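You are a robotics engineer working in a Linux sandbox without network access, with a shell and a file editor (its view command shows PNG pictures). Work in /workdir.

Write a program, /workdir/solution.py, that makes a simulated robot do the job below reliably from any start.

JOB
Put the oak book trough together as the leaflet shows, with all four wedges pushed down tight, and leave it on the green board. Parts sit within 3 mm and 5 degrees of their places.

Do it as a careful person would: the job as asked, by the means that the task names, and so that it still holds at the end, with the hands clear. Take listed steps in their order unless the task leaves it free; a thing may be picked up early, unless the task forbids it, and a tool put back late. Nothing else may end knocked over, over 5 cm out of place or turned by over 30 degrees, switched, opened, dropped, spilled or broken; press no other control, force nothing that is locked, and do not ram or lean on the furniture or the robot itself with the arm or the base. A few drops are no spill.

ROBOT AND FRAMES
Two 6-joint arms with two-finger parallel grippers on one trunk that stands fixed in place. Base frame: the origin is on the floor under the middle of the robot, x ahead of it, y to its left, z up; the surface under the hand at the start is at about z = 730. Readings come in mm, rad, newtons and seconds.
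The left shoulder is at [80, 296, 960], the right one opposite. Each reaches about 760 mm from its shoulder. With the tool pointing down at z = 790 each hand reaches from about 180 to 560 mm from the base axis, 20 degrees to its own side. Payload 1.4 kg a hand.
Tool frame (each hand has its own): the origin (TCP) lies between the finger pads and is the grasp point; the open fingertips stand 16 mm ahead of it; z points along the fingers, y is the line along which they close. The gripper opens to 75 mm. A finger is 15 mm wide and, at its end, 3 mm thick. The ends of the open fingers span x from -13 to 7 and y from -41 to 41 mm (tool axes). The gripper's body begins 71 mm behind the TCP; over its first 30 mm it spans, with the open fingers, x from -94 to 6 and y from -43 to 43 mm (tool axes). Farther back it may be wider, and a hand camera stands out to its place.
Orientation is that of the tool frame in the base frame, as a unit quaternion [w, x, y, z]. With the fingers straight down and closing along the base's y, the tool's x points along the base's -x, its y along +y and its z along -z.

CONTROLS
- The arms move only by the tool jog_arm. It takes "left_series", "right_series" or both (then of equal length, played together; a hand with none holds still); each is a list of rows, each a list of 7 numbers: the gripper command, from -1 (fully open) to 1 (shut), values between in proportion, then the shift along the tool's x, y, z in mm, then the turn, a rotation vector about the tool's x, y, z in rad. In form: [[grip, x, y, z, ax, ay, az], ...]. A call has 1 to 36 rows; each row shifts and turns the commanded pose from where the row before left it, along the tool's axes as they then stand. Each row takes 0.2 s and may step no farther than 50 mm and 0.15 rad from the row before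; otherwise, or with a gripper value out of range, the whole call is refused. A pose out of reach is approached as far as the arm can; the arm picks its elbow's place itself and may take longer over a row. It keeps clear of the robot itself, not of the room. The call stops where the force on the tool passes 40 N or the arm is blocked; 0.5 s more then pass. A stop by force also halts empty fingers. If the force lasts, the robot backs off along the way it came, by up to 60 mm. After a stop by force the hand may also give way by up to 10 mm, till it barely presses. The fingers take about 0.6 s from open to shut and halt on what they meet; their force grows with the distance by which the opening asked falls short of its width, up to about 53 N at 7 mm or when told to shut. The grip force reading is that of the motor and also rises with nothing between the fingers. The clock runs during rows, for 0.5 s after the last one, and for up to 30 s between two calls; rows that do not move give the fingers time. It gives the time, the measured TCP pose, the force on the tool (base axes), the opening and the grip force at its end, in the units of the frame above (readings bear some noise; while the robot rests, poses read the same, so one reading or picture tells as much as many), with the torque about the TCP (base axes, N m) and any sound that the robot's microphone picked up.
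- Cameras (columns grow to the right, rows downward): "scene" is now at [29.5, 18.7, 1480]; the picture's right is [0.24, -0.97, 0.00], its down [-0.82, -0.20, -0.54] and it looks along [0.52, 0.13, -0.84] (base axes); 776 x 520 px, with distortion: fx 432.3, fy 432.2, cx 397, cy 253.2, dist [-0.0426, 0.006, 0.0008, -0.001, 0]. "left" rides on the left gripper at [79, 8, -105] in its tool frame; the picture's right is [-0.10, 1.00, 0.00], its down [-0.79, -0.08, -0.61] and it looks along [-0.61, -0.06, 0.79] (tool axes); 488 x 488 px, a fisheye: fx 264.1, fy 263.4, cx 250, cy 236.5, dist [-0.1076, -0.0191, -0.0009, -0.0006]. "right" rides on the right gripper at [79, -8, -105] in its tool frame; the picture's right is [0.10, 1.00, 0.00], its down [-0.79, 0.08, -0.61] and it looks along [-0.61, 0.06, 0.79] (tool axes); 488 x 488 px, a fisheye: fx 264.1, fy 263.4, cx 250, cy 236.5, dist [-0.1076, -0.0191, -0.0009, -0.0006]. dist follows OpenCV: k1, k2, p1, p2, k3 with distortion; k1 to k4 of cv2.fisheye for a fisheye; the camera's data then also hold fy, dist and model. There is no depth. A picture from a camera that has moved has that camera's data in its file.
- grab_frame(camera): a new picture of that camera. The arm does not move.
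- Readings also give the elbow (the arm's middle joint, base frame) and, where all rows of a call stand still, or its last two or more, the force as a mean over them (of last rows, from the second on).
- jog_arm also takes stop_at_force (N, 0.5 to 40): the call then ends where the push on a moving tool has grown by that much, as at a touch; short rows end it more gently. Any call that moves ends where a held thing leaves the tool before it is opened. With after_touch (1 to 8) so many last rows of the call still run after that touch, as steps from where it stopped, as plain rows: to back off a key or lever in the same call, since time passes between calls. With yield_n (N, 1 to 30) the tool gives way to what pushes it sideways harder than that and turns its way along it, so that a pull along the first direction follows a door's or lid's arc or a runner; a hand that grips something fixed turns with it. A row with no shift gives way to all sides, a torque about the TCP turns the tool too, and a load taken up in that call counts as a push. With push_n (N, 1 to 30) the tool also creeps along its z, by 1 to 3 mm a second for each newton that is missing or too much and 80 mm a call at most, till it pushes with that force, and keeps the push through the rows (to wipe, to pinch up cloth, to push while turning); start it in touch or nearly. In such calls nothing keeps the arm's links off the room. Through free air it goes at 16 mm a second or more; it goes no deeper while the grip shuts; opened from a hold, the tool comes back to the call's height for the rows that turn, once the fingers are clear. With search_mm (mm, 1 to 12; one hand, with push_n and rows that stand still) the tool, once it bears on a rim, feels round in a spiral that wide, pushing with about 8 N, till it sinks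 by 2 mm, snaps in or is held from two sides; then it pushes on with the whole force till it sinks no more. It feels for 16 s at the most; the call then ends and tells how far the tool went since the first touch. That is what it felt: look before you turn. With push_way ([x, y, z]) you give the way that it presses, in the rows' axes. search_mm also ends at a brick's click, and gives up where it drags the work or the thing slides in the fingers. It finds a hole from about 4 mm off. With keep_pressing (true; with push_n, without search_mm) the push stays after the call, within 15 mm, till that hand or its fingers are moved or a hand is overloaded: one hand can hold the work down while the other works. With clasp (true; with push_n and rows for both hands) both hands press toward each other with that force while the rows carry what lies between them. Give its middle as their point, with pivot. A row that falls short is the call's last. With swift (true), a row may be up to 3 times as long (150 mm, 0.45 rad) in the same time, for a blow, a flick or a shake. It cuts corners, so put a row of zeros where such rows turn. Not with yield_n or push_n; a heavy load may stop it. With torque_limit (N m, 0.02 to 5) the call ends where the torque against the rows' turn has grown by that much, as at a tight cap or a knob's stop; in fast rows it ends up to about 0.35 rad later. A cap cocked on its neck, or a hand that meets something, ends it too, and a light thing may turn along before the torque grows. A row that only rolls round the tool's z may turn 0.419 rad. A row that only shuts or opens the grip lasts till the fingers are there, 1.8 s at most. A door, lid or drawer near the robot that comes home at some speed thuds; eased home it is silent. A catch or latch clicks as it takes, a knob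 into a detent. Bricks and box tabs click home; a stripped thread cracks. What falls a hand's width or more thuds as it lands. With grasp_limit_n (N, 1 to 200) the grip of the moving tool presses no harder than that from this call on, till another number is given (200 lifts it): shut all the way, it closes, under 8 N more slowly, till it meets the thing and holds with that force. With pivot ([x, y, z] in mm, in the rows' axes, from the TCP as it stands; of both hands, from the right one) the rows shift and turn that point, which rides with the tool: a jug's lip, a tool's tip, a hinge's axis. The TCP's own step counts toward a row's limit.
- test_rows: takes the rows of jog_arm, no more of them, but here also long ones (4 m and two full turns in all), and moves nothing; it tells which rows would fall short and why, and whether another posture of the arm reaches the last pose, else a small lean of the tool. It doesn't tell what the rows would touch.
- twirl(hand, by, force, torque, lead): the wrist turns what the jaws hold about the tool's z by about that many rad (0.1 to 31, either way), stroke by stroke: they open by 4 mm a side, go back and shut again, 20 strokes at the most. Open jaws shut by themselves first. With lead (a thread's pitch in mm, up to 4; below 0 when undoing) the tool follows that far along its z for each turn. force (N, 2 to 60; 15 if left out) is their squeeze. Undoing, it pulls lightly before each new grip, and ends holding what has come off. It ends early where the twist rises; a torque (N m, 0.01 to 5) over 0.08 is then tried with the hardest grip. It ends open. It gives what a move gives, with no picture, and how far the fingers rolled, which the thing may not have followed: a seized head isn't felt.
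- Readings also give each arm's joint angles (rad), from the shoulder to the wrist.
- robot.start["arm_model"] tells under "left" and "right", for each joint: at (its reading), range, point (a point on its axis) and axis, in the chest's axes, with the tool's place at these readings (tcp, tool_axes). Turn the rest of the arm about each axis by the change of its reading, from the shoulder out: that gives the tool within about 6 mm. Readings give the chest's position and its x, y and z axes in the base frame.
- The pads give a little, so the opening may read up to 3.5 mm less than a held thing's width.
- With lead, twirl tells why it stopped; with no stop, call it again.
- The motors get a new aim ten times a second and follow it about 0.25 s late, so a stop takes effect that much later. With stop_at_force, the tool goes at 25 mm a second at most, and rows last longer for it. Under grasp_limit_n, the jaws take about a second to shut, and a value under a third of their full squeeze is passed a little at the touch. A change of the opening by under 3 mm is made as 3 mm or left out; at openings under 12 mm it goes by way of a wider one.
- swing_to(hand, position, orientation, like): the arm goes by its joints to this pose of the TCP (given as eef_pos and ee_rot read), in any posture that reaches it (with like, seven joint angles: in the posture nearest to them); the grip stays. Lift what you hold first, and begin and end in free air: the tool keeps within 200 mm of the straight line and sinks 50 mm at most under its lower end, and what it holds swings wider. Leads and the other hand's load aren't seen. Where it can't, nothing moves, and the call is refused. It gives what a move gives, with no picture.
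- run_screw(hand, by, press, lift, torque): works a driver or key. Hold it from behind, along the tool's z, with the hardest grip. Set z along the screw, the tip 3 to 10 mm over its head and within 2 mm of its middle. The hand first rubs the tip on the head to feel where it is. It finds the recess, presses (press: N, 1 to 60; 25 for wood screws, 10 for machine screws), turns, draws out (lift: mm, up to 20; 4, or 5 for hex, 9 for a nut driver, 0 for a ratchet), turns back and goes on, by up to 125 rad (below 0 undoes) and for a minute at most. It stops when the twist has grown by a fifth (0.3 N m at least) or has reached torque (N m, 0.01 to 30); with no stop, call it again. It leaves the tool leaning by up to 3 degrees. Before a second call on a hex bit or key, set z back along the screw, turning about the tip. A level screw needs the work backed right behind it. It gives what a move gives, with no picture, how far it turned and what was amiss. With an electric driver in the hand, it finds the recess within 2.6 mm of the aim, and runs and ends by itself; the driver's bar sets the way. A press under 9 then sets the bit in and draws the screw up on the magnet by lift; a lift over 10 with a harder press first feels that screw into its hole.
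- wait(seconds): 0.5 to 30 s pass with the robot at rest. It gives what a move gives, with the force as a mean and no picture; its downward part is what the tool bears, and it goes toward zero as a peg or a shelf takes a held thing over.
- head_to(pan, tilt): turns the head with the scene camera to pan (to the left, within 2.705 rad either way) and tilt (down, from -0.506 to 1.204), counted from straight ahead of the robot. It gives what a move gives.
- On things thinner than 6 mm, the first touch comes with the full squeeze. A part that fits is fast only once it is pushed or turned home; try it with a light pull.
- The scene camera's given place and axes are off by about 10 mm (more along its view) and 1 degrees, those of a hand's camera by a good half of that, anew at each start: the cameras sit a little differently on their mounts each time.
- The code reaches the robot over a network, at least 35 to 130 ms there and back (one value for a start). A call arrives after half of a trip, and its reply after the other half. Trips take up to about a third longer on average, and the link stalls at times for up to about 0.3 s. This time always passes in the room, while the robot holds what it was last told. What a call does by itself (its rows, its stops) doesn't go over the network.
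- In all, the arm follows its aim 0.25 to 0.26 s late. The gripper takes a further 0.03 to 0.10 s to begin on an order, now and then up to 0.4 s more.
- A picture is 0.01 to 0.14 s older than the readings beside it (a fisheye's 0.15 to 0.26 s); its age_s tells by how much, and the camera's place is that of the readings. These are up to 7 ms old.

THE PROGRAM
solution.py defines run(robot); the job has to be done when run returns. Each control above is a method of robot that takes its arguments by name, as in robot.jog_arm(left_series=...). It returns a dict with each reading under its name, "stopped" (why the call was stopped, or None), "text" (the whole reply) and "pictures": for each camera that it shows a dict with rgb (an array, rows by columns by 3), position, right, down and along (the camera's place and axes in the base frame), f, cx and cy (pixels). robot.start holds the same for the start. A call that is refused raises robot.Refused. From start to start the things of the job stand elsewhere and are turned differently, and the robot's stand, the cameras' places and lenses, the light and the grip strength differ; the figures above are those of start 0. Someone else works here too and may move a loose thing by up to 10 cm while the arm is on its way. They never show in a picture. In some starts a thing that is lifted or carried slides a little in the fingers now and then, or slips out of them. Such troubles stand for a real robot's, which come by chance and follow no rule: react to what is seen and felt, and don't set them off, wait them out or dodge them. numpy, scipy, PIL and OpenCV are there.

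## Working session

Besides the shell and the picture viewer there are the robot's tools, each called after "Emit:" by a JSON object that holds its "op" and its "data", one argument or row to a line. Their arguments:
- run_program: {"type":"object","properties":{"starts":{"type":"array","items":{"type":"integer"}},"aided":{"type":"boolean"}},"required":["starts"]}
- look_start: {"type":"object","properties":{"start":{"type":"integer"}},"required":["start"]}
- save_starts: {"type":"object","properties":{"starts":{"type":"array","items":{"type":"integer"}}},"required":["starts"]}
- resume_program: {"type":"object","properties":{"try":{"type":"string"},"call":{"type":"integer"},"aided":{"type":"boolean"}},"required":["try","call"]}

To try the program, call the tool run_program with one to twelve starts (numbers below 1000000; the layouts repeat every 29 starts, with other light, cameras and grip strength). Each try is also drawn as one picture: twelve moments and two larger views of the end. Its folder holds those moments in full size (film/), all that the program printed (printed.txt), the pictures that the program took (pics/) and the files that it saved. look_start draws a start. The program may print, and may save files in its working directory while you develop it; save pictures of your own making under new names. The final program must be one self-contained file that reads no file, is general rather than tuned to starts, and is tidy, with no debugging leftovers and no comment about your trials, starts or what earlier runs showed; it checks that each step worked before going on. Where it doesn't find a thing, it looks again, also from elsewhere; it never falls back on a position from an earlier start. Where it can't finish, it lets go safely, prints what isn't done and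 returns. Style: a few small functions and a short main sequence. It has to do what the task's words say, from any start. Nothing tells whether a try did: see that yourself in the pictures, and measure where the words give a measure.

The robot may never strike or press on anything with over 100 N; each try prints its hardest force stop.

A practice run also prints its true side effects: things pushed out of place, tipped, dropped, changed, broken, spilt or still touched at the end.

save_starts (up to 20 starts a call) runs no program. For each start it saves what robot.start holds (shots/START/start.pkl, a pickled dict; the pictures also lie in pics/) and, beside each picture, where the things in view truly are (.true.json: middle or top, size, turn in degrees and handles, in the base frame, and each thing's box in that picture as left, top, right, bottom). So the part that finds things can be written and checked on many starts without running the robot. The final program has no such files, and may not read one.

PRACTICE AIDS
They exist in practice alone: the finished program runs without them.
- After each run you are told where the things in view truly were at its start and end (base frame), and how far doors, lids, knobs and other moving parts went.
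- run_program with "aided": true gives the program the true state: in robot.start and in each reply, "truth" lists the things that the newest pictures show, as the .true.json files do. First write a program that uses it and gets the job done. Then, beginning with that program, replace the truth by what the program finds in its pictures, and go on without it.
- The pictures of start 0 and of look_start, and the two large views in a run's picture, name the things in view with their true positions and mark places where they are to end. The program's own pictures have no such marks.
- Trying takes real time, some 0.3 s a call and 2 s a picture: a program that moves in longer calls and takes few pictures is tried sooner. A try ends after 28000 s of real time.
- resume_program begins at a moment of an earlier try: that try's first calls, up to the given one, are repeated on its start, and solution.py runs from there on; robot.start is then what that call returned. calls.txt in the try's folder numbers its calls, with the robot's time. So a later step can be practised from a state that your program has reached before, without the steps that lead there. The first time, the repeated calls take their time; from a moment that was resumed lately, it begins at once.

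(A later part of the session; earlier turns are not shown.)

Emit:
{"op": "run_program", "data": {
  "starts": [58,59,64,66,69,73,75,76,78,80,81,84],
  "aided": true
}}

```text
start 58: the program ran to its end; ended at 930 s after 756 calls; force stops 0; side effects: none; picture: runs/033_start58/film.png
truly, at the start (base frame, mm): green board top [432.0, 170.0, 740.0], turned -88.0 degrees; trough shelf middle [467.0, 171.0, 749.0], turned -88.0 degrees; trough rail middle [327.0, 166.0, 762.0], turned -88.0 degrees; trough end middle [453.0, 416.0, 808.0], turned -88.0 degrees; dark wedge middle [384.0, -167.0, 777.0], turned -88.0 degrees; dark wedge middle [424.0, -166.0, 777.0], turned -88.0 degrees; trough end middle [471.0, -74.0, 808.0], turned -88.0 degrees; dark wedge middle [464.0, -164.0, 777.0], turned -88.0 degrees; dark wedge middle [504.0, -163.0, 777.0], turned -88.0 degrees; turned knob middle [575.0, -512.0, 923.0], turned -90.0 degrees; split spindle middle [564.0, -435.0, 812.0], turned -90.0 degrees; spindle middle [575.0, -559.0, 826.0], turned -90.0 degrees; top rail middle [575.0, -630.0, 896.0], turned -90.0 degrees; spindle middle [575.0, -606.0, 826.0], turned -90.0 degrees; split spindle middle [616.0, -435.0, 812.0], turned 10.0 degrees; spindle middle [575.0, -653.0, 826.0], turned -90.0 degrees
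truly, at the end (base frame, mm): green board top [432.0, 170.0, 740.0], turned -88.0 degrees; trough shelf middle [373.0, 90.0, 779.0], turned -91.0 degrees; trough rail middle [439.0, 90.0, 845.0], turned -91.0 degrees; trough end middle [395.0, 209.0, 808.0], turned -91.0 degrees; dark wedge middle [374.0, 225.0, 774.0], turned -91.0 degrees; dark wedge middle [439.0, 224.0, 840.0], turned -91.0 degrees; trough end middle [393.0, -29.0, 808.0], turned -91.0 degrees; dark wedge middle [371.0, -44.0, 776.0], turned -90.0 degrees; dark wedge middle [437.0, -45.0, 841.0], turned -90.0 degrees; turned knob middle [575.0, -512.0, 923.0], turned -90.0 degrees; split spindle middle [564.0, -435.0, 812.0], turned -90.0 degrees; spindle middle [575.0, -559.0, 826.0], turned -90.0 degrees; top rail middle [575.0, -630.0, 896.0], turned -90.0 degrees; spindle middle [575.0, -606.0, 826.0], turned -90.0 degrees; split spindle middle [616.0, -435.0, 812.0], turned 10.0 degrees; wedge block middle [426.0, -172.0, 755.0], turned -88.0 degrees
The trough is together and wedged.

start 59: the program ran to its end; ended at 277 s after 213 calls; force stops 0; side effects: trough rail is still touched; trough end0 is still touched; picture: runs/033_start59/film.png
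truly, at the start (base frame, mm): green board top [445.0, -56.0, 740.0], turned -90.0 degrees; trough shelf middle [480.0, -56.0, 749.0], turned -90.0 degrees; trough rail middle [340.0, -57.0, 762.0], turned -90.0 degrees; trough end middle [473.0, 189.0, 808.0], turned -90.0 degrees; dark wedge middle [388.0, -392.0, 777.0], turned -90.0 degrees; dark wedge middle [428.0, -391.0, 777.0], turned -90.0 degrees; trough end middle [477.0, -301.0, 808.0], turned -90.0 degrees; dark wedge middle [468.0, -391.0, 777.0], turned -90.0 degrees; dark wedge middle [508.0, -391.0, 777.0], turned -90.0 degrees; wedge block middle [448.0, -391.0, 755.0], turned -90.0 degrees; split spindle middle [564.0, -635.0, 812.0], turned -90.0 degrees; turned knob middle [575.0, -712.0, 923.0], turned -90.0 degrees
truly, at the end (base frame, mm): green board top [445.0, -56.0, 740.0], turned -90.0 degrees; trough shelf middle [458.0, 56.0, 771.0], turned -91.0 degrees; trough rail middle [341.0, -56.0, 787.0], turned -90.0 degrees; trough end middle [482.0, 172.0, 812.0], turned -91.0 degrees; dark wedge middle [460.0, 191.0, 782.0], turned -91.0 degrees; dark wedge middle [382.0, -346.0, 777.0], turned -113.0 degrees; trough end middle [477.0, -301.0, 808.0], turned -90.0 degrees; dark wedge middle [419.0, -361.0, 777.0], turned -113.0 degrees; book trough parts board middle [445.0, -56.0, 735.0], turned -90.0 degrees; wedge block middle [401.0, -354.0, 755.0], turned -113.0 degrees; book trough leaflet middle [761.0, -106.0, 863.0], turned -93.0 degrees
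While putting the rail on: the end has slid in the left hand
While putting the rail on: the end has slid in the left hand
While putting the rail on: the end has slid in the left hand
While putting the rail on: the end has slid in the left hand
While putting the rail on: the end has slid in the left hand
cap

start 64: the program ran to its end; ended at 857 s after 717 calls; force stops 0; side effects: none; picture: runs/033_start64/film.png
truly, at the start (base frame, mm): green board top [397.0, 122.0, 740.0], turned -90.0 degrees; trough shelf middle [432.0, 122.0, 749.0], turned -90.0 degrees; trough rail middle [292.0, 122.0, 762.0], turned -90.0 degrees; trough end middle [427.0, 367.0, 808.0], turned -90.0 degrees; dark wedge middle [338.0, -213.0, 777.0], turned -90.0 degrees; dark wedge middle [378.0, -213.0, 777.0], turned -90.0 degrees; trough end middle [428.0, -123.0, 808.0], turned -90.0 degrees; dark wedge middle [418.0, -213.0, 777.0], turned -90.0 degrees; dark wedge middle [458.0, -213.0, 777.0], turned -90.0 degrees; book trough parts board middle [397.0, 122.0, 735.0], turned -90.0 degrees; wedge block middle [398.0, -213.0, 755.0], turned -90.0 degrees; book trough leaflet middle [713.0, 113.0, 863.0], turned -95.0 degrees
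truly, at the end (base frame, mm): green board top [397.0, 122.0, 740.0], turned -90.0 degrees; trough shelf middle [319.0, 78.0, 779.0], turned -81.0 degrees; trough rail middle [384.0, 88.0, 845.0], turned -81.0 degrees; trough end middle [322.0, 199.0, 808.0], turned -81.0 degrees; dark wedge middle [298.0, 211.0, 774.0], turned -81.0 degrees; dark wedge middle [363.0, 221.0, 840.0], turned -81.0 degrees; trough end middle [359.0, -36.0, 808.0], turned -81.0 degrees; dark wedge middle [340.0, -55.0, 776.0], turned -81.0 degrees; dark wedge middle [405.0, -45.0, 842.0], turned -81.0 degrees; turned knob middle [525.0, -512.0, 923.0], turned -90.0 degrees; split spindle middle [514.0, -435.0, 812.0], turned -90.0 degrees; top rail middle [525.0, -630.0, 896.0], turned -90.0 degrees; spindle middle [525.0, -559.0, 826.0], turned -90.0 degrees; spindle middle [525.0, -606.0, 826.0], turned -90.0 degrees; split spindle middle [566.0, -435.0, 812.0], turned 10.0 degrees; spindle middle [525.0, -653.0, 826.0], turned -90.0 degrees
The trough is together and wedged.

start 66: the program ran to its end; ended at 888 s after 760 calls; force stops 0; side effects: none; picture: runs/033_start66/film.png
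truly, at the start (base frame, mm): green board top [532.0, 78.0, 740.0], turned -90.0 degrees; trough shelf middle [567.0, 78.0, 749.0], turned -90.0 degrees; trough rail middle [427.0, 79.0, 762.0], turned -90.0 degrees; trough end middle [563.0, 323.0, 808.0], turned -90.0 degrees; dark wedge middle [470.0, -256.0, 777.0], turned -90.0 degrees; dark wedge middle [510.0, -257.0, 777.0], turned -90.0 degrees; trough end middle [561.0, -167.0, 808.0], turned -90.0 degrees; dark wedge middle [550.0, -257.0, 777.0], turned -90.0 degrees; dark wedge middle [590.0, -257.0, 777.0], turned -90.0 degrees; wedge block middle [530.0, -257.0, 755.0], turned -90.0 degrees; turned knob middle [675.0, -562.0, 923.0], turned -90.0 degrees
truly, at the end (base frame, mm): green board top [532.0, 78.0, 740.0], turned -90.0 degrees; trough shelf middle [408.0, 42.0, 779.0], turned -91.0 degrees; trough rail middle [474.0, 41.0, 845.0], turned -91.0 degrees; trough end middle [431.0, 160.0, 808.0], turned -91.0 degrees; dark wedge middle [410.0, 176.0, 774.0], turned -91.0 degrees; dark wedge middle [476.0, 175.0, 840.0], turned -91.0 degrees; trough end middle [428.0, -78.0, 808.0], turned -91.0 degrees; dark wedge middle [406.0, -93.0, 776.0], turned -91.0 degrees; dark wedge middle [472.0, -94.0, 841.0], turned -91.0 degrees; wedge block middle [526.0, -259.0, 755.0], turned -90.0 degrees; turned knob middle [675.0, -562.0, 923.0], turned -90.0 degrees; split spindle middle [664.0, -485.0, 812.0], turned -90.0 degrees; spindle middle [675.0, -609.0, 826.0], turned -90.0 degrees; top rail middle [675.0, -680.0, 896.0], turned -90.0 degrees
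The trough is together and wedged.

start 69: the program ran to its end; ended at 112 s after 77 calls; force stops 0; side effects: trough shelf is still touched; trough end0 is still touched; picture: runs/033_start69/film.png
truly, at the start (base frame, mm): green board top [530.0, 100.0, 740.0], turned -90.0 degrees; trough shelf middle [565.0, 100.0, 749.0], turned -90.0 degrees; trough rail middle [425.0, 100.0, 762.0], turned -90.0 degrees; trough end middle [560.0, 345.0, 808.0], turned -90.0 degrees; dark wedge middle [470.0, -235.0, 777.0], turned -90.0 degrees; dark wedge middle [510.0, -235.0, 777.0], turned -90.0 degrees; trough end middle [560.0, -145.0, 808.0], turned -90.0 degrees; dark wedge middle [550.0, -235.0, 777.0], turned -90.0 degrees; dark wedge middle [590.0, -235.0, 777.0], turned -90.0 degrees; split spindle middle [664.0, -485.0, 812.0], turned -90.0 degrees; spindle middle [675.0, -610.0, 826.0], turned -90.0 degrees; spindle middle [675.0, -657.0, 826.0], turned -90.0 degrees; wedge block middle [530.0, -235.0, 755.0], turned -90.0 degrees; split spindle middle [716.0, -485.0, 812.0], turned 10.0 degrees; spindle block middle [690.0, -485.0, 741.0], turned -90.0 degrees; turned knob middle [675.0, -798.0, 923.0], turned -90.0 degrees
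truly, at the end (base frame, mm): green board top [530.0, 100.0, 740.0], turned -90.0 degrees; trough shelf middle [440.0, 48.0, 822.0], turned -90.0 degrees; trough rail middle [425.0, 100.0, 762.0], turned -90.0 degrees; trough end middle [607.0, 202.0, 817.0], turned -110.0 degrees; dark wedge middle [470.0, -235.0, 777.0], turned -90.0 degrees; dark wedge middle [510.0, -235.0, 777.0], turned -90.0 degrees; trough end middle [560.0, -145.0, 808.0], turned -90.0 degrees; dark wedge middle [550.0, -235.0, 777.0], turned -90.0 degrees; book trough parts board middle [530.0, 100.0, 735.0], turned -90.0 degrees; wedge block middle [530.0, -235.0, 755.0], turned -90.0 degrees; book trough leaflet middle [860.0, 9.0, 863.0], turned -84.0 degrees
While putting the shelf on: the end has slid in the left hand
While putting the shelf on: the end has slid in the left hand
While putting the shelf on: the end has slid in the left hand
While putting the shelf on: the end has slid in the left hand
While putting the shelf on: the end has slid in the left hand
cap

start 73: the program ran to its end; ended at 1201 s after 1092 calls; force stops 0; side effects: none; picture: runs/033_start73/film.png
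truly, at the start (base frame, mm): green board top [382.0, 92.0, 740.0], turned -89.0 degrees; trough shelf middle [417.0, 93.0, 749.0], turned -89.0 degrees; trough rail middle [277.0, 90.0, 762.0], turned -89.0 degrees; trough end middle [406.0, 338.0, 808.0], turned -89.0 degrees; dark wedge middle [329.0, -244.0, 777.0], turned -89.0 degrees; dark wedge middle [369.0, -243.0, 777.0], turned -89.0 degrees; trough end middle [417.0, -152.0, 808.0], turned -89.0 degrees; dark wedge middle [409.0, -242.0, 777.0], turned -89.0 degrees; dark wedge middle [449.0, -241.0, 777.0], turned -89.0 degrees; book trough parts board middle [382.0, 92.0, 735.0], turned -89.0 degrees; wedge block middle [389.0, -243.0, 755.0], turned -89.0 degrees; book trough leaflet middle [696.0, 169.0, 863.0], turned -95.0 degrees
truly, at the end (base frame, mm): trough shelf middle [356.0, 54.0, 779.0], turned -87.0 degrees; trough rail middle [422.0, 57.0, 845.0], turned -87.0 degrees; trough end middle [370.0, 174.0, 808.0], turned -87.0 degrees; dark wedge middle [349.0, 188.0, 776.0], turned -87.0 degrees; dark wedge middle [414.0, 192.0, 842.0], turned -87.0 degrees; trough end middle [384.0, -64.0, 808.0], turned -87.0 degrees; dark wedge middle [364.0, -81.0, 775.0], turned -87.0 degrees; dark wedge middle [429.0, -77.0, 840.0], turned -87.0 degrees; book trough parts board middle [382.0, 92.0, 735.0], turned -89.0 degrees; wedge block middle [389.0, -248.0, 755.0], turned -97.0 degrees; book trough leaflet middle [696.0, 169.0, 863.0], turned -95.0 degrees; split spindle middle [514.0, -485.0, 812.0], turned -90.0 degrees; split spindle middle [566.0, -485.0, 812.0], turned 10.0 degrees; spindle block middle [540.0, -485.0, 741.0], turned -90.0 degrees
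While putting the end on: the right end does not take up both tenons
cap

start 75: the program ran to its end; ended at 640 s after 507 calls; force stops 0; side effects: trough end1 is still touched; picture: runs/033_start75/film.png
truly, at the start (base frame, mm): green board top [527.0, 101.0, 740.0], turned -89.0 degrees; trough shelf middle [562.0, 102.0, 749.0], turned -89.0 degrees; trough rail middle [422.0, 100.0, 762.0], turned -89.0 degrees; trough end middle [554.0, 347.0, 808.0], turned -89.0 degrees; dark wedge middle [471.0, -234.0, 777.0], turned -89.0 degrees; dark wedge middle [511.0, -234.0, 777.0], turned -89.0 degrees; trough end middle [560.0, -143.0, 808.0], turned -89.0 degrees; dark wedge middle [551.0, -233.0, 777.0], turned -89.0 degrees; dark wedge middle [591.0, -233.0, 777.0], turned -89.0 degrees; book trough parts board middle [527.0, 101.0, 735.0], turned -89.0 degrees; turned knob middle [675.0, -612.0, 923.0], turned -90.0 degrees; split spindle middle [664.0, -535.0, 812.0], turned -90.0 degrees; spindle middle [675.0, -660.0, 826.0], turned -90.0 degrees; wedge block middle [531.0, -234.0, 755.0], turned -89.0 degrees; top rail middle [675.0, -730.0, 896.0], turned -90.0 degrees; split spindle middle [716.0, -535.0, 812.0], turned 10.0 degrees
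truly, at the end (base frame, mm): green board top [527.0, 101.0, 740.0], turned -89.0 degrees; trough shelf middle [410.0, 36.0, 767.0], turned -90.0 degrees; trough rail middle [475.0, 27.0, 828.0], turned -90.0 degrees; trough end middle [430.0, 150.0, 809.0], turned -90.0 degrees; dark wedge middle [409.0, 170.0, 779.0], turned -90.0 degrees; dark wedge middle [475.0, 161.0, 844.0], turned -90.0 degrees; trough end middle [434.0, -162.0, 813.0], turned -89.0 degrees; dark wedge middle [501.0, -242.0, 777.0], turned -97.0 degrees; dark wedge middle [541.0, -247.0, 777.0], turned -97.0 degrees; wedge block middle [482.0, -239.0, 755.0], turned -97.0 degrees; book trough parts board middle [527.0, 101.0, 735.0], turned -89.0 degrees; split spindle middle [664.0, -535.0, 812.0], turned -90.0 degrees
While putting the rail on: the arm was stopped: out of reach
While putting the end on: the end has slid in the right hand
While putting the end on: the end has slid in the right hand
While putting the end on: the end has slid in the right hand
While putting the end on: the end has slid in the right hand
cap

start 76: the program ran to its end; ended at 972 s after 785 calls; force stops 0; side effects: none; picture: runs/033_start76/film.png
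truly, at the start (base frame, mm): green board top [475.0, 84.0, 740.0], turned -89.0 degrees; trough shelf middle [510.0, 85.0, 749.0], turned -89.0 degrees; trough rail middle [370.0, 82.0, 762.0], turned -89.0 degrees; trough end middle [500.0, 330.0, 808.0], turned -89.0 degrees; dark wedge middle [421.0, -252.0, 777.0], turned -89.0 degrees; dark wedge middle [461.0, -251.0, 777.0], turned -89.0 degrees; trough end middle [509.0, -160.0, 808.0], turned -89.0 degrees; dark wedge middle [501.0, -250.0, 777.0], turned -89.0 degrees; dark wedge middle [541.0, -249.0, 777.0], turned -89.0 degrees; book trough parts board middle [475.0, 84.0, 735.0], turned -89.0 degrees; turned knob middle [625.0, -612.0, 923.0], turned -90.0 degrees; split spindle middle [614.0, -535.0, 812.0], turned -90.0 degrees; spindle middle [625.0, -660.0, 826.0], turned -90.0 degrees; top rail middle [625.0, -730.0, 896.0], turned -90.0 degrees; split spindle middle [666.0, -535.0, 812.0], turned 10.0 degrees; spindle middle [625.0, -707.0, 826.0], turned -90.0 degrees
truly, at the end (base frame, mm): green board top [475.0, 84.0, 740.0], turned -89.0 degrees; trough shelf middle [399.0, 49.0, 779.0], turned -90.0 degrees; trough rail middle [465.0, 49.0, 845.0], turned -90.0 degrees; trough end middle [420.0, 168.0, 808.0], turned -90.0 degrees; dark wedge middle [399.0, 183.0, 775.0], turned -90.0 degrees; dark wedge middle [465.0, 183.0, 840.0], turned -90.0 degrees; trough end middle [419.0, -70.0, 808.0], turned -90.0 degrees; dark wedge middle [398.0, -86.0, 776.0], turned -90.0 degrees; dark wedge middle [464.0, -86.0, 842.0], turned -90.0 degrees; wedge block middle [466.0, -257.0, 755.0], turned -97.0 degrees; turned knob middle [625.0, -612.0, 923.0], turned -90.0 degrees; split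 spindle middle [614.0, -535.0, 812.0], turned -90.0 degrees; split spindle middle [666.0, -535.0, 812.0], turned 10.0 degrees
The trough is together and wedged.

start 78: the program ran to its end; ended at 853 s after 674 calls; force stops 0; side effects: none; picture: runs/033_start78/film.png
truly, at the start (base frame, mm): green board top [393.0, 1.0, 740.0], turned -90.0 degrees; trough shelf middle [428.0, 1.0, 749.0], turned -90.0 degrees; trough rail middle [288.0, 0.0, 762.0], turned -90.0 degrees; trough end middle [421.0, 246.0, 808.0], turned -90.0 degrees; dark wedge middle [336.0, -335.0, 777.0], turned -90.0 degrees; dark wedge middle [376.0, -334.0, 777.0], turned -90.0 degrees; trough end middle [425.0, -244.0, 808.0], turned -90.0 degrees; dark wedge middle [416.0, -334.0, 777.0], turned -90.0 degrees; dark wedge middle [456.0, -334.0, 777.0], turned -90.0 degrees; book trough parts board middle [393.0, 1.0, 735.0], turned -90.0 degrees; turned knob middle [525.0, -612.0, 923.0], turned -90.0 degrees; wedge block middle [396.0, -334.0, 755.0], turned -90.0 degrees; split spindle middle [514.0, -535.0, 812.0], turned -90.0 degrees; spindle middle [525.0, -660.0, 826.0], turned -90.0 degrees; top rail middle [525.0, -730.0, 896.0], turned -90.0 degrees; split spindle middle [566.0, -535.0, 812.0], turned 10.0 degrees
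truly, at the end (base frame, mm): trough shelf middle [379.0, 43.0, 779.0], turned -91.0 degrees; trough rail middle [445.0, 42.0, 845.0], turned -91.0 degrees; trough end middle [402.0, 162.0, 808.0], turned -91.0 degrees; dark wedge middle [381.0, 178.0, 774.0], turned -91.0 degrees; dark wedge middle [447.0, 176.0, 840.0], turned -91.0 degrees; trough end middle [398.0, -76.0, 808.0], turned -91.0 degrees; dark wedge middle [377.0, -91.0, 776.0], turned -91.0 degrees; dark wedge middle [443.0, -92.0, 841.0], turned -91.0 degrees; wedge block middle [395.0, -336.0, 755.0], turned -90.0 degrees; turned knob middle [525.0, -612.0, 923.0], turned -90.0 degrees; split spindle middle [514.0, -535.0, 812.0], turned -90.0 degrees; split spindle middle [566.0, -535.0, 812.0], turned 10.0 degrees; spindle middle [525.0, -660.0, 826.0], turned -90.0 degrees; spindle block middle [540.0, -535.0, 741.0], turned -90.0 degrees; top rail middle [525.0, -730.0, 896.0], turned -90.0 degrees; spindle middle [525.0, -707.0, 826.0], turned -90.0 degrees
The trough is together and wedged.

start 80: the program ran to its end; ended at 979 s after 813 calls; force stops 0; side effects: none; picture: runs/033_start80/film.png
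truly, at the start (base frame, mm): green board top [492.0, -42.0, 740.0], turned -91.0 degrees; trough shelf middle [527.0, -42.0, 749.0], turned -91.0 degrees; trough rail middle [387.0, -40.0, 762.0], turned -91.0 degrees; trough end middle [525.0, 203.0, 808.0], turned -91.0 degrees; dark wedge middle [427.0, -376.0, 777.0], turned -91.0 degrees; dark wedge middle [467.0, -376.0, 777.0], turned -91.0 degrees; trough end middle [518.0, -287.0, 808.0], turned -91.0 degrees; dark wedge middle [507.0, -377.0, 777.0], turned -91.0 degrees; dark wedge middle [547.0, -377.0, 777.0], turned -91.0 degrees; wedge block middle [487.0, -377.0, 755.0], turned -91.0 degrees; split spindle middle [614.0, -635.0, 812.0], turned -90.0 degrees
truly, at the end (base frame, mm): green board top [491.0, -42.0, 740.0], turned -91.0 degrees; trough shelf middle [378.0, 2.0, 779.0], turned -92.0 degrees; trough rail middle [444.0, 1.0, 845.0], turned -92.0 degrees; trough end middle [403.0, 121.0, 808.0], turned -92.0 degrees; dark wedge middle [382.0, 137.0, 774.0], turned -92.0 degrees; dark wedge middle [448.0, 135.0, 840.0], turned -92.0 degrees; trough end middle [396.0, -117.0, 808.0], turned -92.0 degrees; dark wedge middle [375.0, -132.0, 775.0], turned -92.0 degrees; dark wedge middle [441.0, -134.0, 841.0], turned -92.0 degrees; wedge block middle [480.0, -380.0, 755.0], turned -91.0 degrees; split spindle middle [614.0, -635.0, 812.0], turned -90.0 degrees
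The trough is together and wedged.

start 81: the program ran to its end; ended at 1063 s after 871 calls; force stops 0; side effects: none; picture: runs/033_start81/film.png
truly, at the start (base frame, mm): green board top [526.0, 162.0, 740.0], turned -90.0 degrees; trough shelf middle [561.0, 163.0, 749.0], turned -90.0 degrees; trough rail middle [421.0, 162.0, 762.0], turned -90.0 degrees; trough end middle [555.0, 408.0, 808.0], turned -90.0 degrees; dark wedge middle [468.0, -173.0, 777.0], turned -90.0 degrees; dark wedge middle [508.0, -173.0, 777.0], turned -90.0 degrees; trough end middle [558.0, -82.0, 808.0], turned -90.0 degrees; dark wedge middle [548.0, -172.0, 777.0], turned -90.0 degrees; dark wedge middle [588.0, -172.0, 777.0], turned -90.0 degrees; turned knob middle [675.0, -512.0, 923.0], turned -90.0 degrees; split spindle middle [664.0, -435.0, 812.0], turned -90.0 degrees; spindle middle [675.0, -559.0, 826.0], turned -90.0 degrees; top rail middle [675.0, -630.0, 896.0], turned -90.0 degrees; spindle middle [675.0, -606.0, 826.0], turned -90.0 degrees; book trough parts board middle [526.0, 162.0, 735.0], turned -90.0 degrees; spindle middle [675.0, -653.0, 826.0], turned -90.0 degrees
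truly, at the end (base frame, mm): green board top [526.0, 162.0, 740.0], turned -90.0 degrees; trough shelf middle [421.0, 109.0, 779.0], turned -91.0 degrees; trough rail middle [487.0, 108.0, 845.0], turned -91.0 degrees; trough end middle [445.0, 228.0, 808.0], turned -91.0 degrees; dark wedge middle [423.0, 244.0, 775.0], turned -91.0 degrees; dark wedge middle [489.0, 243.0, 840.0], turned -91.0 degrees; trough end middle [440.0, -10.0, 808.0], turned -91.0 degrees; dark wedge middle [419.0, -25.0, 776.0], turned -91.0 degrees; dark wedge middle [485.0, -26.0, 841.0], turned -91.0 degrees; turned knob middle [675.0, -512.0, 923.0], turned -90.0 degrees; split spindle middle [664.0, -435.0, 812.0], turned -90.0 degrees; wedge block middle [527.0, -171.0, 755.0], turned -90.0 degrees; spindle middle [675.0, -559.0, 826.0], turned -90.0 degrees; top rail middle [675.0, -630.0, 896.0], turned -90.0 degrees
The trough is together and wedged.

start 84: the program ran to its end; ended at 945 s after 771 calls; force stops 0; side effects: none; picture: runs/033_start84/film.png
truly, at the start (base frame, mm): green board top [526.0, 117.0, 740.0], turned -89.0 degrees; trough shelf middle [561.0, 118.0, 749.0], turned -89.0 degrees; trough rail middle [421.0, 115.0, 762.0], turned -89.0 degrees; trough end middle [551.0, 363.0, 808.0], turned -89.0 degrees; dark wedge middle [472.0, -219.0, 777.0], turned -89.0 degrees; dark wedge middle [512.0, -218.0, 777.0], turned -89.0 degrees; trough end middle [560.0, -127.0, 808.0], turned -89.0 degrees; dark wedge middle [552.0, -217.0, 777.0], turned -89.0 degrees; dark wedge middle [592.0, -217.0, 777.0], turned -89.0 degrees; book trough parts board middle [526.0, 117.0, 735.0], turned -89.0 degrees; wedge block middle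 [532.0, -218.0, 755.0], turned -89.0 degrees; turned knob middle [675.0, -562.0, 923.0], turned -90.0 degrees; split spindle middle [664.0, -485.0, 812.0], turned -90.0 degrees
truly, at the end (base frame, mm): green board top [526.0, 117.0, 740.0], turned -89.0 degrees; trough shelf middle [423.0, 82.0, 779.0], turned -90.0 degrees; trough rail middle [489.0, 83.0, 845.0], turned -90.0 degrees; trough end middle [443.0, 202.0, 808.0], turned -90.0 degrees; dark wedge middle [422.0, 217.0, 775.0], turned -90.0 degrees; dark wedge middle [488.0, 217.0, 840.0], turned -90.0 degrees; trough end middle [445.0, -36.0, 808.0], turned -90.0 degrees; dark wedge middle [423.0, -52.0, 775.0], turned -90.0 degrees; dark wedge middle [489.0, -52.0, 841.0], turned -90.0 degrees; turned knob middle [675.0, -562.0, 923.0], turned -90.0 degrees; wedge block middle [527.0, -219.0, 755.0], turned -89.0 degrees; split spindle middle [664.0, -485.0, 812.0], turned -90.0 degrees
While putting the shelf on: the arm was stopped: stopped in row 6 (right hand): the held thing left the tool; the commanded pose is now the measured one
The trough is together and wedged.
```

```bash
cd /workdir; cp -r src /tmp/src_033; for s in 59 69 75; do echo "=== $s"; n=$(grep -a -n "PRINT" runs/033_start$s/log.txt | head -1 | cut -d: -f1); sed -n "$((n-14)),$((n+26))p" runs/033_start$s/log.txt | cut -c1-180; done
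```

```text
=== 59
  look 46 t=248 (0.2s) 0.99 r[ 0.8 -0.1  1.2  0.   0.3 -0.1] s0.99/137 r1.00/187 e0.95/43
lift right hand 25
  look 47 t=252 (0.2s) 0.97 r[ 0.4  0.1  0.3 -0.2  0.2 -0. ] s0.99/156 r0.97/156 e0.89/61
  choose best_grasp [-18.   0.  98.   0. 145.   0.] 1.00 (0.0s)
take left hand end
  choose come_near  1.00 (0.0s)
  look 48 t=259 (0.3s) 0.96 l[-0.8 -2.2  1.9 -0.2  0.   0.1] s0.99/206 r1.00/42 e0.87/165 e1.00/24 w0.95/21
       tilt 6.4 s L0.5 [-1.9  0.9] ws+1 0.6
  look 49 t=263 (0.2s) 0.96 l[-0.7 -1.7 -0.1  0.1  0.  -0. ] s0.99/213 e0.92/198 w0.70/27
  look 50 t=267 (0.2s) 0.97 l[ 0.3 -0.1 -0.4  0.  -0.1 -0. ] s1.00/202 e0.96/200 w0.66/35
bring_together rail
  choose bring_together [444.12 133.34 740.     0.     0.     0.6 ] 1.00 (0.1s)
lift left hand 8
  look 51 t=270 (0.7s) 0.96 l[-0.4  0.6 -0.6  0.1  0.2  0.1] s0.99/193 e0.93/171 w0.74/31
PRINT While putting the rail on: the end has slid in the left hand
recover False
set_aside left hand
  choose set_aside [479.93 167.96 740.86   5.48  -0.05  -0.98] 1.00 (0.0s)
  look 52 t=272 (0.2s) 0.96 l[-0.3  0.1 -0.8  0.   0.2 -0.1] s0.99/191 e0.93/171 w0.67/30
PRINT While putting the rail on: the end has slid in the left hand
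recover False
set_aside left hand
  choose set_aside [482.37 165.61 740.72   4.56  -0.05  -1.14] 1.00 (0.0s)
  look 53 t=274 (0.2s) 0.96 l[ 0.1 -0.2 -0.2  0.1 -0.2 -0.1] s1.00/190 e0.93/171 w0.72/32
PRINT While putting the rail on: the end has slid in the left hand
recover True
set_aside left hand
  choose set_aside [482.69 165.81 740.67   4.27  -0.04  -1.12] 1.00 (0.0s)
  look 54 t=276 (0.2s) 0.96 l[-0.2  0.6  0.   0.   0.1  0.1] s1.00/190 e0.92/172 w0.71/31
PRINT While putting the rail on: the end has slid in the left hand
recover True
set_aside left hand
  choose set_aside [481.89 166.73 740.66   4.22  -0.04  -1.01] 1.00 (0.0s)
  look 55 t=277 (0.2s) 0.96 l[-0.   0.  -0.1 -0.   0.  -0. ] s1.00/191 e0.92/174 w0.74/31
PRINT While putting the rail on: the end has slid in the left hand
=== 69
  look 11 t=80 (0.2s) 0.97 r[ 1.5 -2.   0.2 -0.2  0.7  0.1] s0.97/196 r0.93/103 e0.99/68
  choose best_grasp [-18.   0.  98.   0. 145.   0.] 1.00 (0.0s)
  choose best_grasp [-18.   0.  98.   0. 145.   0.] 1.00 (0.0s)
take left hand end
  choose come_near  1.00 (0.0s)
  look 12 t=86 (0.2s) 0.98 l[-0.  -1.8 -0.5 -0.2 -0.  -0.6] s0.98/114 r1.00/19 e0.99/160
  look 13 t=89 (0.2s) 0.97 l[ 0.1 -0.9  0.8  0.1  0.2  0.1] s1.00/98 e0.92/186
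  look 14 t=93 (0.2s) 0.99 l[-0.2 -0.1  0.  -0.1  0.2  0.2] s0.99/87 e0.99/186
bring_together shelf
  choose bring_together [596.32 196.09 740.     0.     0.   -19.6 ] 0.60 (2.7s)
  choose make_way  1.00 (0.0s)
lift left hand 8
  look 15 t=102 (0.2s) 0.99 l[-0.1 -0.7 -1.2  0.  -0.  -0.1] e0.99/166
  look 16 t=105 (0.8s) 0.96 l[ 1.3  6.3  0.9  0.  -0.1 -0.1] e0.97/157 e0.91/111
PRINT While putting the shelf on: the end has slid in the left hand
recover False
set_aside left hand
  choose set_aside [605.13 208.9  740.     0.     0.   -19.47] 1.00 (0.0s)
  look 17 t=107 (0.2s) 0.97 l[-1.2 -0.3 -0.3 -0.2  0.3 -0.5] e0.98/166 e0.96/113
PRINT While putting the shelf on: the end has slid in the left hand
recover False
set_aside left hand
  choose set_aside [609.79 205.69 740.     0.     0.   -20.2 ] 1.00 (0.0s)
  look 18 t=109 (0.2s) 0.96 l[ 0.   0.1 -0.1 -0.1 -0.1  0.1] e0.98/173 e0.89/113
PRINT While putting the shelf on: the end has slid in the left hand
recover True
set_aside left hand
  choose set_aside [611.04 205.05 740.     0.     0.   -20.23] 1.00 (0.0s)
  look 19 t=110 (0.2s) 0.95 l[-0.1  0.3  0.2 -0.   0.  -0. ] e0.97/171 e0.85/112
PRINT While putting the shelf on: the end has slid in the left hand
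recover True
set_aside left hand
  choose set_aside [612.85 205.   740.     0.     0.   -20.25] 1.00 (0.0s)
  look 20 t=112 (0.2s) 0.95 l[-0.1  0.2  0.2  0.   0.1  0. ] e0.99/173 e0.85/110
PRINT While putting the shelf on: the end has slid in the left hand
=== 75
join rail
  choose best_grasp [   0.    -25.      9.   -111.63  111.63   27.83] 1.00 (0.0s)
  choose best_grasp [   0.    -25.      9.   -111.63  111.63   27.83] 1.00 (0.0s)
take right hand rail
  choose come_near  1.00 (0.0s)
  look 65 t=344 (0.2s) 0.99 r[ 0.4 -1.2 -1.1  0.4 -0.2 -0.1] s1.00/141 r0.99/228 e0.97/125
       tilt 6.2 s L0.0 [-1.5 -1.5] ws+1 -0.9
  look 66 t=348 (0.2s) 0.99 r[ 0.1 -0.6 -0.7  0.  -0.2 -0.1] s1.00/140 r0.99/226 e0.99/123
  look 67 t=351 (0.2s) 0.99 r[1.2 0.9 1.4 0.  0.1 0.1] s0.99/136 r0.99/194 e0.96/125
lift right hand 25
  look 68 t=355 (0.2s) 0.98 r[-0.8 -0.6 -1.5 -0.2  0.3 -0. ] s1.00/133 r0.98/176 e0.96/159
  choose best_grasp [-18.   0.  98.   0. 145.   0.] 1.00 (0.0s)
take left hand end
  choose come_near  1.00 (0.0s)
PRINT While putting the rail on: the arm was stopped: out of reach
recover False
park left hand
park right hand
find_again
join rail
  choose best_grasp [-18.   0.  98.   0. 145.   0.] 1.00 (0.0s)
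take left hand end
  choose come_near  1.00 (0.0s)
  look 69 t=378 (0.3s) 0.98 l[-1.9 -4.4  1.7 -0.1  0.2 -0.7] s1.00/201 e0.99/151 e0.95/111 w0.94/18
       tilt 6.2 s L-0.0 [ 0.6 -0. ] ws+1 -0.9
  look 70 t=381 (0.2s) 0.98 l[ 0.6  1.6 -1.  -0.   0.   0.2] s0.99/217 e0.97/178 e0.96/72 w1.00/31
  look 71 t=384 (0.2s) 1.00 l[ 0.2 -0.9 -0.5 -0.   0.1 -0. ] s1.00/210 e1.00/194 e0.99/69 w1.00/34
bring_together rail
  choose bring_together [517.35 180.07 740.     0.     0.   -20.23] 0.60 (1.2s)
lift left hand 8
  look 72 t=389 (0.2s) 0.99 l[-0.9  0.6 -1.2  0.1  0.2 -0. ] s1.00/205 e0.98/151 e0.97/60 w1.00/29
  look 73 t=392 (0.3s) 0.99 l[ 1.5  2.   0.8  0.2 -0.1  0.3] s1.00/205 e0.99/152 e0.98/139 b0.85/20 w1.00/29 w1.00/15
  look 74 t=395 (0.3s) 0.99 l[ 0.9  0.6  1.2 -0.2 -0.2  0.1] s1.00/207 e0.99/150 e0.97/139 b0.86/22 w1.00/31 w1.00/11 w1.00/16
feed rail (0, 0) (0, 164.0, 0) 
  look 75 t=401 (1.2s) 0.97 r[-0.5 -1.4 -0.3  0.  -0.  -0.2] l[-1.8 -0.7  0.4  0.2 -0.1  0.4] h[ 0. -0.  0. -0. -0.  0.] s0.98/339 r0.96/338 e0.96/185 e0.98/209 b0.85/13 w0.97/30
       tilt 6.4 s L-0.0 [-2.6  0.4] ws+1 -0.2
    misfit -3 [ -3.82 -20.32 -24.02  -4.57  -0.22   0.19]
    aim -3 3.0 1s [-1.5  0.3 -1.2  0.4  0.3  0.2]
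    aim -3 0.7 6s [ 0.4  1.5 -0.3  0.6 -0.1  0. ]
  look 76 t=411 (0.7s) 0.96 r[-0.2 -0.2 -0.5  0.1 -0.1 -0.1] l[ 0.   0.1 -0.1 -0.  -0.1 -0.1] h[-0.  0.  0. -0.  0.  0.] s0.99/363 r0.89/307 e0.96/195 e0.94/144 b0.92/13 w0.97/30
       tilt 6.4 s L-0.1 [-2.5  0.3] ws+1 -0.1
```

```bash
cd /workdir; for d in runs/033_start*; do echo -n "${d#runs/033_} "; grep -a "FED\|checkpoint\|PRINT" $d/log.txt | sed 's/  FED //; s/ True/+/; s/ False/-/; s/checkpoint . t= \([0-9]*\).*/[\1]/; s/checkpoint .. t= \([0-9]*\).*/[\1]/; s/PRINT While.*/!/; s/PRINT.*//; s/wedge/w/; s/shelf/s/; s/rail/r/; s/end/e/' | tr '\n' ' '; echo; done
```

```text
start58 s+ [145] w+ [284] r- r+ [420] w+ [534] e+ e+ [694] w- w- w+ [797] w+ [860] [890] [917]  
start59 s+ [96] w+ [232] ! ! ! ! ! 
start64 s+ [115] w+ [241] r+ [333] w+ [450] e+ e+ [591] w- w- w- w+ [714] w+ [772] [815] [848]  
start66 s+ [141] w+ [268] r- r- r- r+ [415] w+ [521] e+ e+ [682] w+ [742] w+ [797] [825] [850]  
start69 ! ! ! ! ! 
start73 s- s- s+ [150] w+ [272] r- r+ [388] w+ [517] e+ e- e- e- e- e- e- e- e- e- ! e+ e+ [1073] w+ [1132] w+ [1188] 
start75 s- s+ [179] w- w+ [333] ! r+ [440] w+ [550] ! ! ! ! 
start76 s- s+ [136] w+ [286] r+ [396] w+ [537] e+ e- e+ [752] w+ [819] w+ [899] [935] [961]  
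start78 s+ [108] w+ [261] r+ [351] w+ [478] e+ e+ [623] w+ [689] w+ [756] [787] [813]  
start80 s+ [112] w+ [262] r- r- r+ [417] w+ [519] e- e+ e+ [699] w- w- w- w+ [820] w+ [877] [915] [940]  
start81 s- s- s- s+ [234] w+ [382] r+ [498] w+ [621] e- e+ e+ [826] w+ [893] w+ [962] [993] [1020]  
start84 ! s+ [198] w+ [334] r- r+ [452] w+ [556] e+ e- e+ [739] w+ [795] w+ [848] [877] [901]  
```

```bash
cd /workdir; cat dev/lib.py | head -60; cat dev/mont.py; grep -a "end" runs/033_start59/truth.txt | tail -8; grep -a "end" runs/033_start69/truth.txt | tail -8;  n=$(grep -a -n "PRINT While putting the end" runs/033_start75/log.txt | head -1 | cut -d: -f1); sed -n "$((n-22)),$((n+6))p" runs/033_start75/log.txt | cut -c1-180; grep -a "end" runs/033_start75/truth.txt | tail -8
```

```text
import glob, pickle, sys, json, time
sys.path.insert(0,'/workdir/dev')
from mont import mont
for _f in sorted(glob.glob('/workdir/src/[a-y]_*.py'))+['/workdir/dev/dbg.py','/workdir/dev/calib.py']:
    exec(compile(open(_f).read(),_f,'exec'))
def truth_things(tr):
    out=[]
    for t in tr:
        k={'green board':'board','trough shelf':'shelf','trough rail':'rail','trough end':'end','dark wedge':'wedge','wedge block':'block'}.get(t['name'])
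        if k:
            c=np.array(t.get('centre',t.get('top')),float); c[2]={'board':740,'shelf':749,'rail':762,'end':740,'wedge':745,'block':740}[k]
            out.append(Thing(k,pose(c,[0,0,np.radians(t['yaw']+90)]),SHAPES[k]))
    return out
class FakeRobot:
    def __init__(s,pics): s.pics={n:{**p,'rgb':cv2.imdecode(p['rgb'],1)} for n,p in pics}
    def grab_frame(s,camera): return {'pictures':s.pics}
def load_look(path):
    state,pics=pickle.load(open(path,'rb')); r=FakeRobot(pics)
    b,(hands,k)=decode(state,r); return b,hands,k
def draw(b,hands,out='/tmp/a.png',scale=2,crop=None):
    ims=[overlay(b.view(getattr(h,'camera',h)),[b.board]+b.parts,b.blockers(),scale)[::-1,::-1] for h in hands]
    if crop: ims=[im[crop[1]*scale:crop[3]*scale,crop[0]*scale:crop[2]*scale] for im in ims]
    mont([np.ascontiguousarray(i) for i in ims],out,2)
import sys
from PIL import Image, ImageDraw
def mont(files,out,cols=3,scale=1.0,rot=False):
    ims=[Image.open(f).convert('RGB') if isinstance(f,str) else Image.fromarray(f) for f in files]
    if rot: ims=[i.rotate(180) for i in ims]
    ims=[i.resize((int(i.width*scale),int(i.height*scale)),Image.LANCZOS) for i in ims]
    w=max(i.width for i in ims);h=max(i.height for i in ims)
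    W=Image.new('RGB',(w*min(cols,len(ims)),h*((len(ims)+cols-1)//cols)))
    for k,(i,f) in enumerate(zip(ims,files)):
        W.paste(i,((k%cols)*w,(k//cols)*h))
        ImageDraw.Draw(W).text(((k%cols)*w+3,(k//cols)*h+3),f.split('/')[-1] if isinstance(f,str) else str(k),fill=(255,255,0))
    W.save(out)
if __name__=='__main__':
    mont(sys.argv[4:],sys.argv[1],int(sys.argv[2]),float(sys.argv[3]))
39 206.3 trough end [477. 176. 809.] [18.0, 140.0, 135.0] -91.0
40 216.3 trough end [477. 177. 808.] [18.0, 140.0, 135.0] -91.0
41 224.8 trough end [477. 175. 809.] [18.0, 140.0, 135.0] -91.0
51 270.0 trough end [479. 172. 809.] [18.0, 140.0, 135.0] -91.0
52 272.1 trough end [482. 170. 812.] [18.0, 140.0, 135.0] -91.0
53 273.8 trough end [482. 171. 812.] [18.0, 140.0, 135.0] -91.0
53 273.8 trough end [ 477. -301.  808.] [18.0, 140.0, 135.0] -90.0
54 275.5 trough end [482. 172. 812.] [18.0, 140.0, 135.0] -91.0
0 8.4 trough end [560. 345. 808.] [18.0, 140.0, 135.0] -90.0
0 8.4 trough end [ 560. -145.  808.] [18.0, 140.0, 135.0] -90.0
15 102.0 trough end [559. 345. 809.] [18.0, 140.0, 135.0] -90.0
16 105.0 trough end [596. 208. 808.] [18.0, 140.0, 135.0] -110.0
17 107.1 trough end [602. 203. 818.] [18.0, 140.0, 135.0] -110.0
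18 108.7 trough end [603. 203. 817.] [18.0, 140.0, 135.0] -110.0
19 110.2 trough end [605. 203. 818.] [18.0, 140.0, 135.0] -110.0
20 111.7 trough end [607. 202. 817.] [18.0, 140.0, 135.0] -110.0
       tilt 8.1 s L0.2 [ 0.8 10.2] R87.1 r L1.1 [ 1.1 -1.8] R89.3 ws+1 1.1 wr+1 -2.0
  look 111 t=581 (0.2s) 0.95 l[ 0.5 -0.3 -0.8  0.1 -0.1 -0.1] s1.00/220 r0.92/163 e0.97/181 e1.00/56 w0.46/26 w0.64/25
  look 112 t=587 (0.2s) 0.96 l[-0.  -0.2 -0.5 -0.   0.1 -0.1] s1.00/210 r0.88/151 e0.97/193 e0.92/50 w0.79/33 w1.00/30
bring_together end
  choose bring_together [427.27 160.42 740.     0.     0.    -0.23] 0.96 (0.4s)
  choose make_way  1.00 (0.0s)
lift left hand 8
  look 113 t=593 (0.3s) 0.95 l[ 0.1  0.1 -1.7  0.2  0.3 -0.1] s1.00/209 r0.85/157 e0.98/149 w0.72/29
  look 114 t=595 (0.3s) 0.94 l[3.8 0.6 2.3 0.3 0.4 0.2] s1.00/210 r0.86/153 e0.98/148 e0.87/82 b0.95/21 w0.52/29
  look 115 t=599 (0.3s) 0.95 l[ 1.5  0.   0.9 -0.1 -0.3  0.2] s1.00/207 r0.88/155 e0.99/153 e0.87/86 b0.91/23 w0.72/29 w1.00/14
start_end end
level
  look 116 t=602 (1.6s) 0.96 l[ 0.2 -0.1 -0.9  0.1 -0.2  0.1] r[ 1.8  0.7  3.7  0.5 -0.7 -0.1] h[ 1.5  0.1  0.5  0.  -0.2 -0. ] s1.00/382 r0.90/309 e0.96/186 e0.98/235 b0.96/119 w0
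       tilt -3.2 s L0.4 [-2.2 -9.5] R71.2 r L0.5 [-3.4  0.7] R70.3 ws+1 0.8 wr+1 -2.0
feed end (0, 0) (-21.0, 9.0, 39.2) 
  look 117 t=602 (0.7s) 0.96 r[ 0.2  0.1  0.2  0.1 -0.   0. ] l[-0.   0.1  0.1 -0.   0.  -0. ] h[ 0.1  0.  -0.1 -0.   0.   0. ] s1.00/380 r0.90/309 e0.95/185 e0.99/238 b0.97/117 w0
       tilt -3.2 s L0.4 [-2.  -9.4] R71.0 r L0.5 [-3.4  0.9] R70.1 ws+1 0.7 wr+1 -2.0
    misfit -3 [ -4.02 -14.     4.9   -4.69   4.77   4.49]
    aim -3 3.0 3s [ 0.6  0.3  1.3  0.5 -0.4  0.1]
    aim -3 0.7 6s [-0.3 -1.3  0.8  0.5  0.1  0.4]
  look 118 t=617 (0.7s) 0.96 r[ 0.1 -0.1 -0.2  0.  -0.1  0.2] l[ 0.  -0.2  0.  -0.   0.1  0.1] h[ 0.1 -0.1  0.  -0.  -0.   0. ] s0.99/367 r0.91/311 e0.93/186 e0.96/214 b0.93/98 w0.
       tilt -3.1 s L0.4 [-1.7 -9.5] R58.4 r L0.6 [-2.7  0.5] R68.9 ws+1 0.7 wr+1 -2.0
PRINT While putting the end on: the end has slid in the right hand
recover False
set_aside left hand
  look 119 t=621 (0.2s) 0.96 l[ 0.4  1.7  0.3 -0.1 -0.  -0.1] s1.00/209 r0.91/157 e0.98/155 e0.98/66 w0.75/28
release left hand
  look 120 t=626 (0.3s) 0.94 l[ 0.   0.3 -0.8 -0.4  0.  -0.2] s1.00/208 r0.81/169 e0.98/165 e0.96/97 w0.64/22 w0.84/32
       tilt 4.6 s L0.2 [ 0.1 -7.2] R58.3 r L0.8 [ 0.6 -0.6] R56.9 ws+1 0.7 wr+1 -2.0
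118 616.6 trough end [ 431. -135.  814.] [18.0, 140.0, 135.0] -93.0
119 621.4 trough end [430. 155. 808.] [18.0, 140.0, 135.0] -90.0
119 621.4 trough end [ 431. -137.  814.] [18.0, 140.0, 135.0] -93.0
120 626.5 trough end [ 431. -138.  814.] [18.0, 140.0, 135.0] -93.0
121 633.8 trough end [430. 150. 809.] [18.0, 140.0, 135.0] -90.0
121 633.8 trough end [ 431. -162.  810.] [18.0, 140.0, 135.0] -90.0
122 636.7 trough end [ 430. -163.  809.] [18.0, 140.0, 135.0] -89.0
123 639.6 trough end [ 434. -162.  813.] [18.0, 140.0, 135.0] -89.0
```

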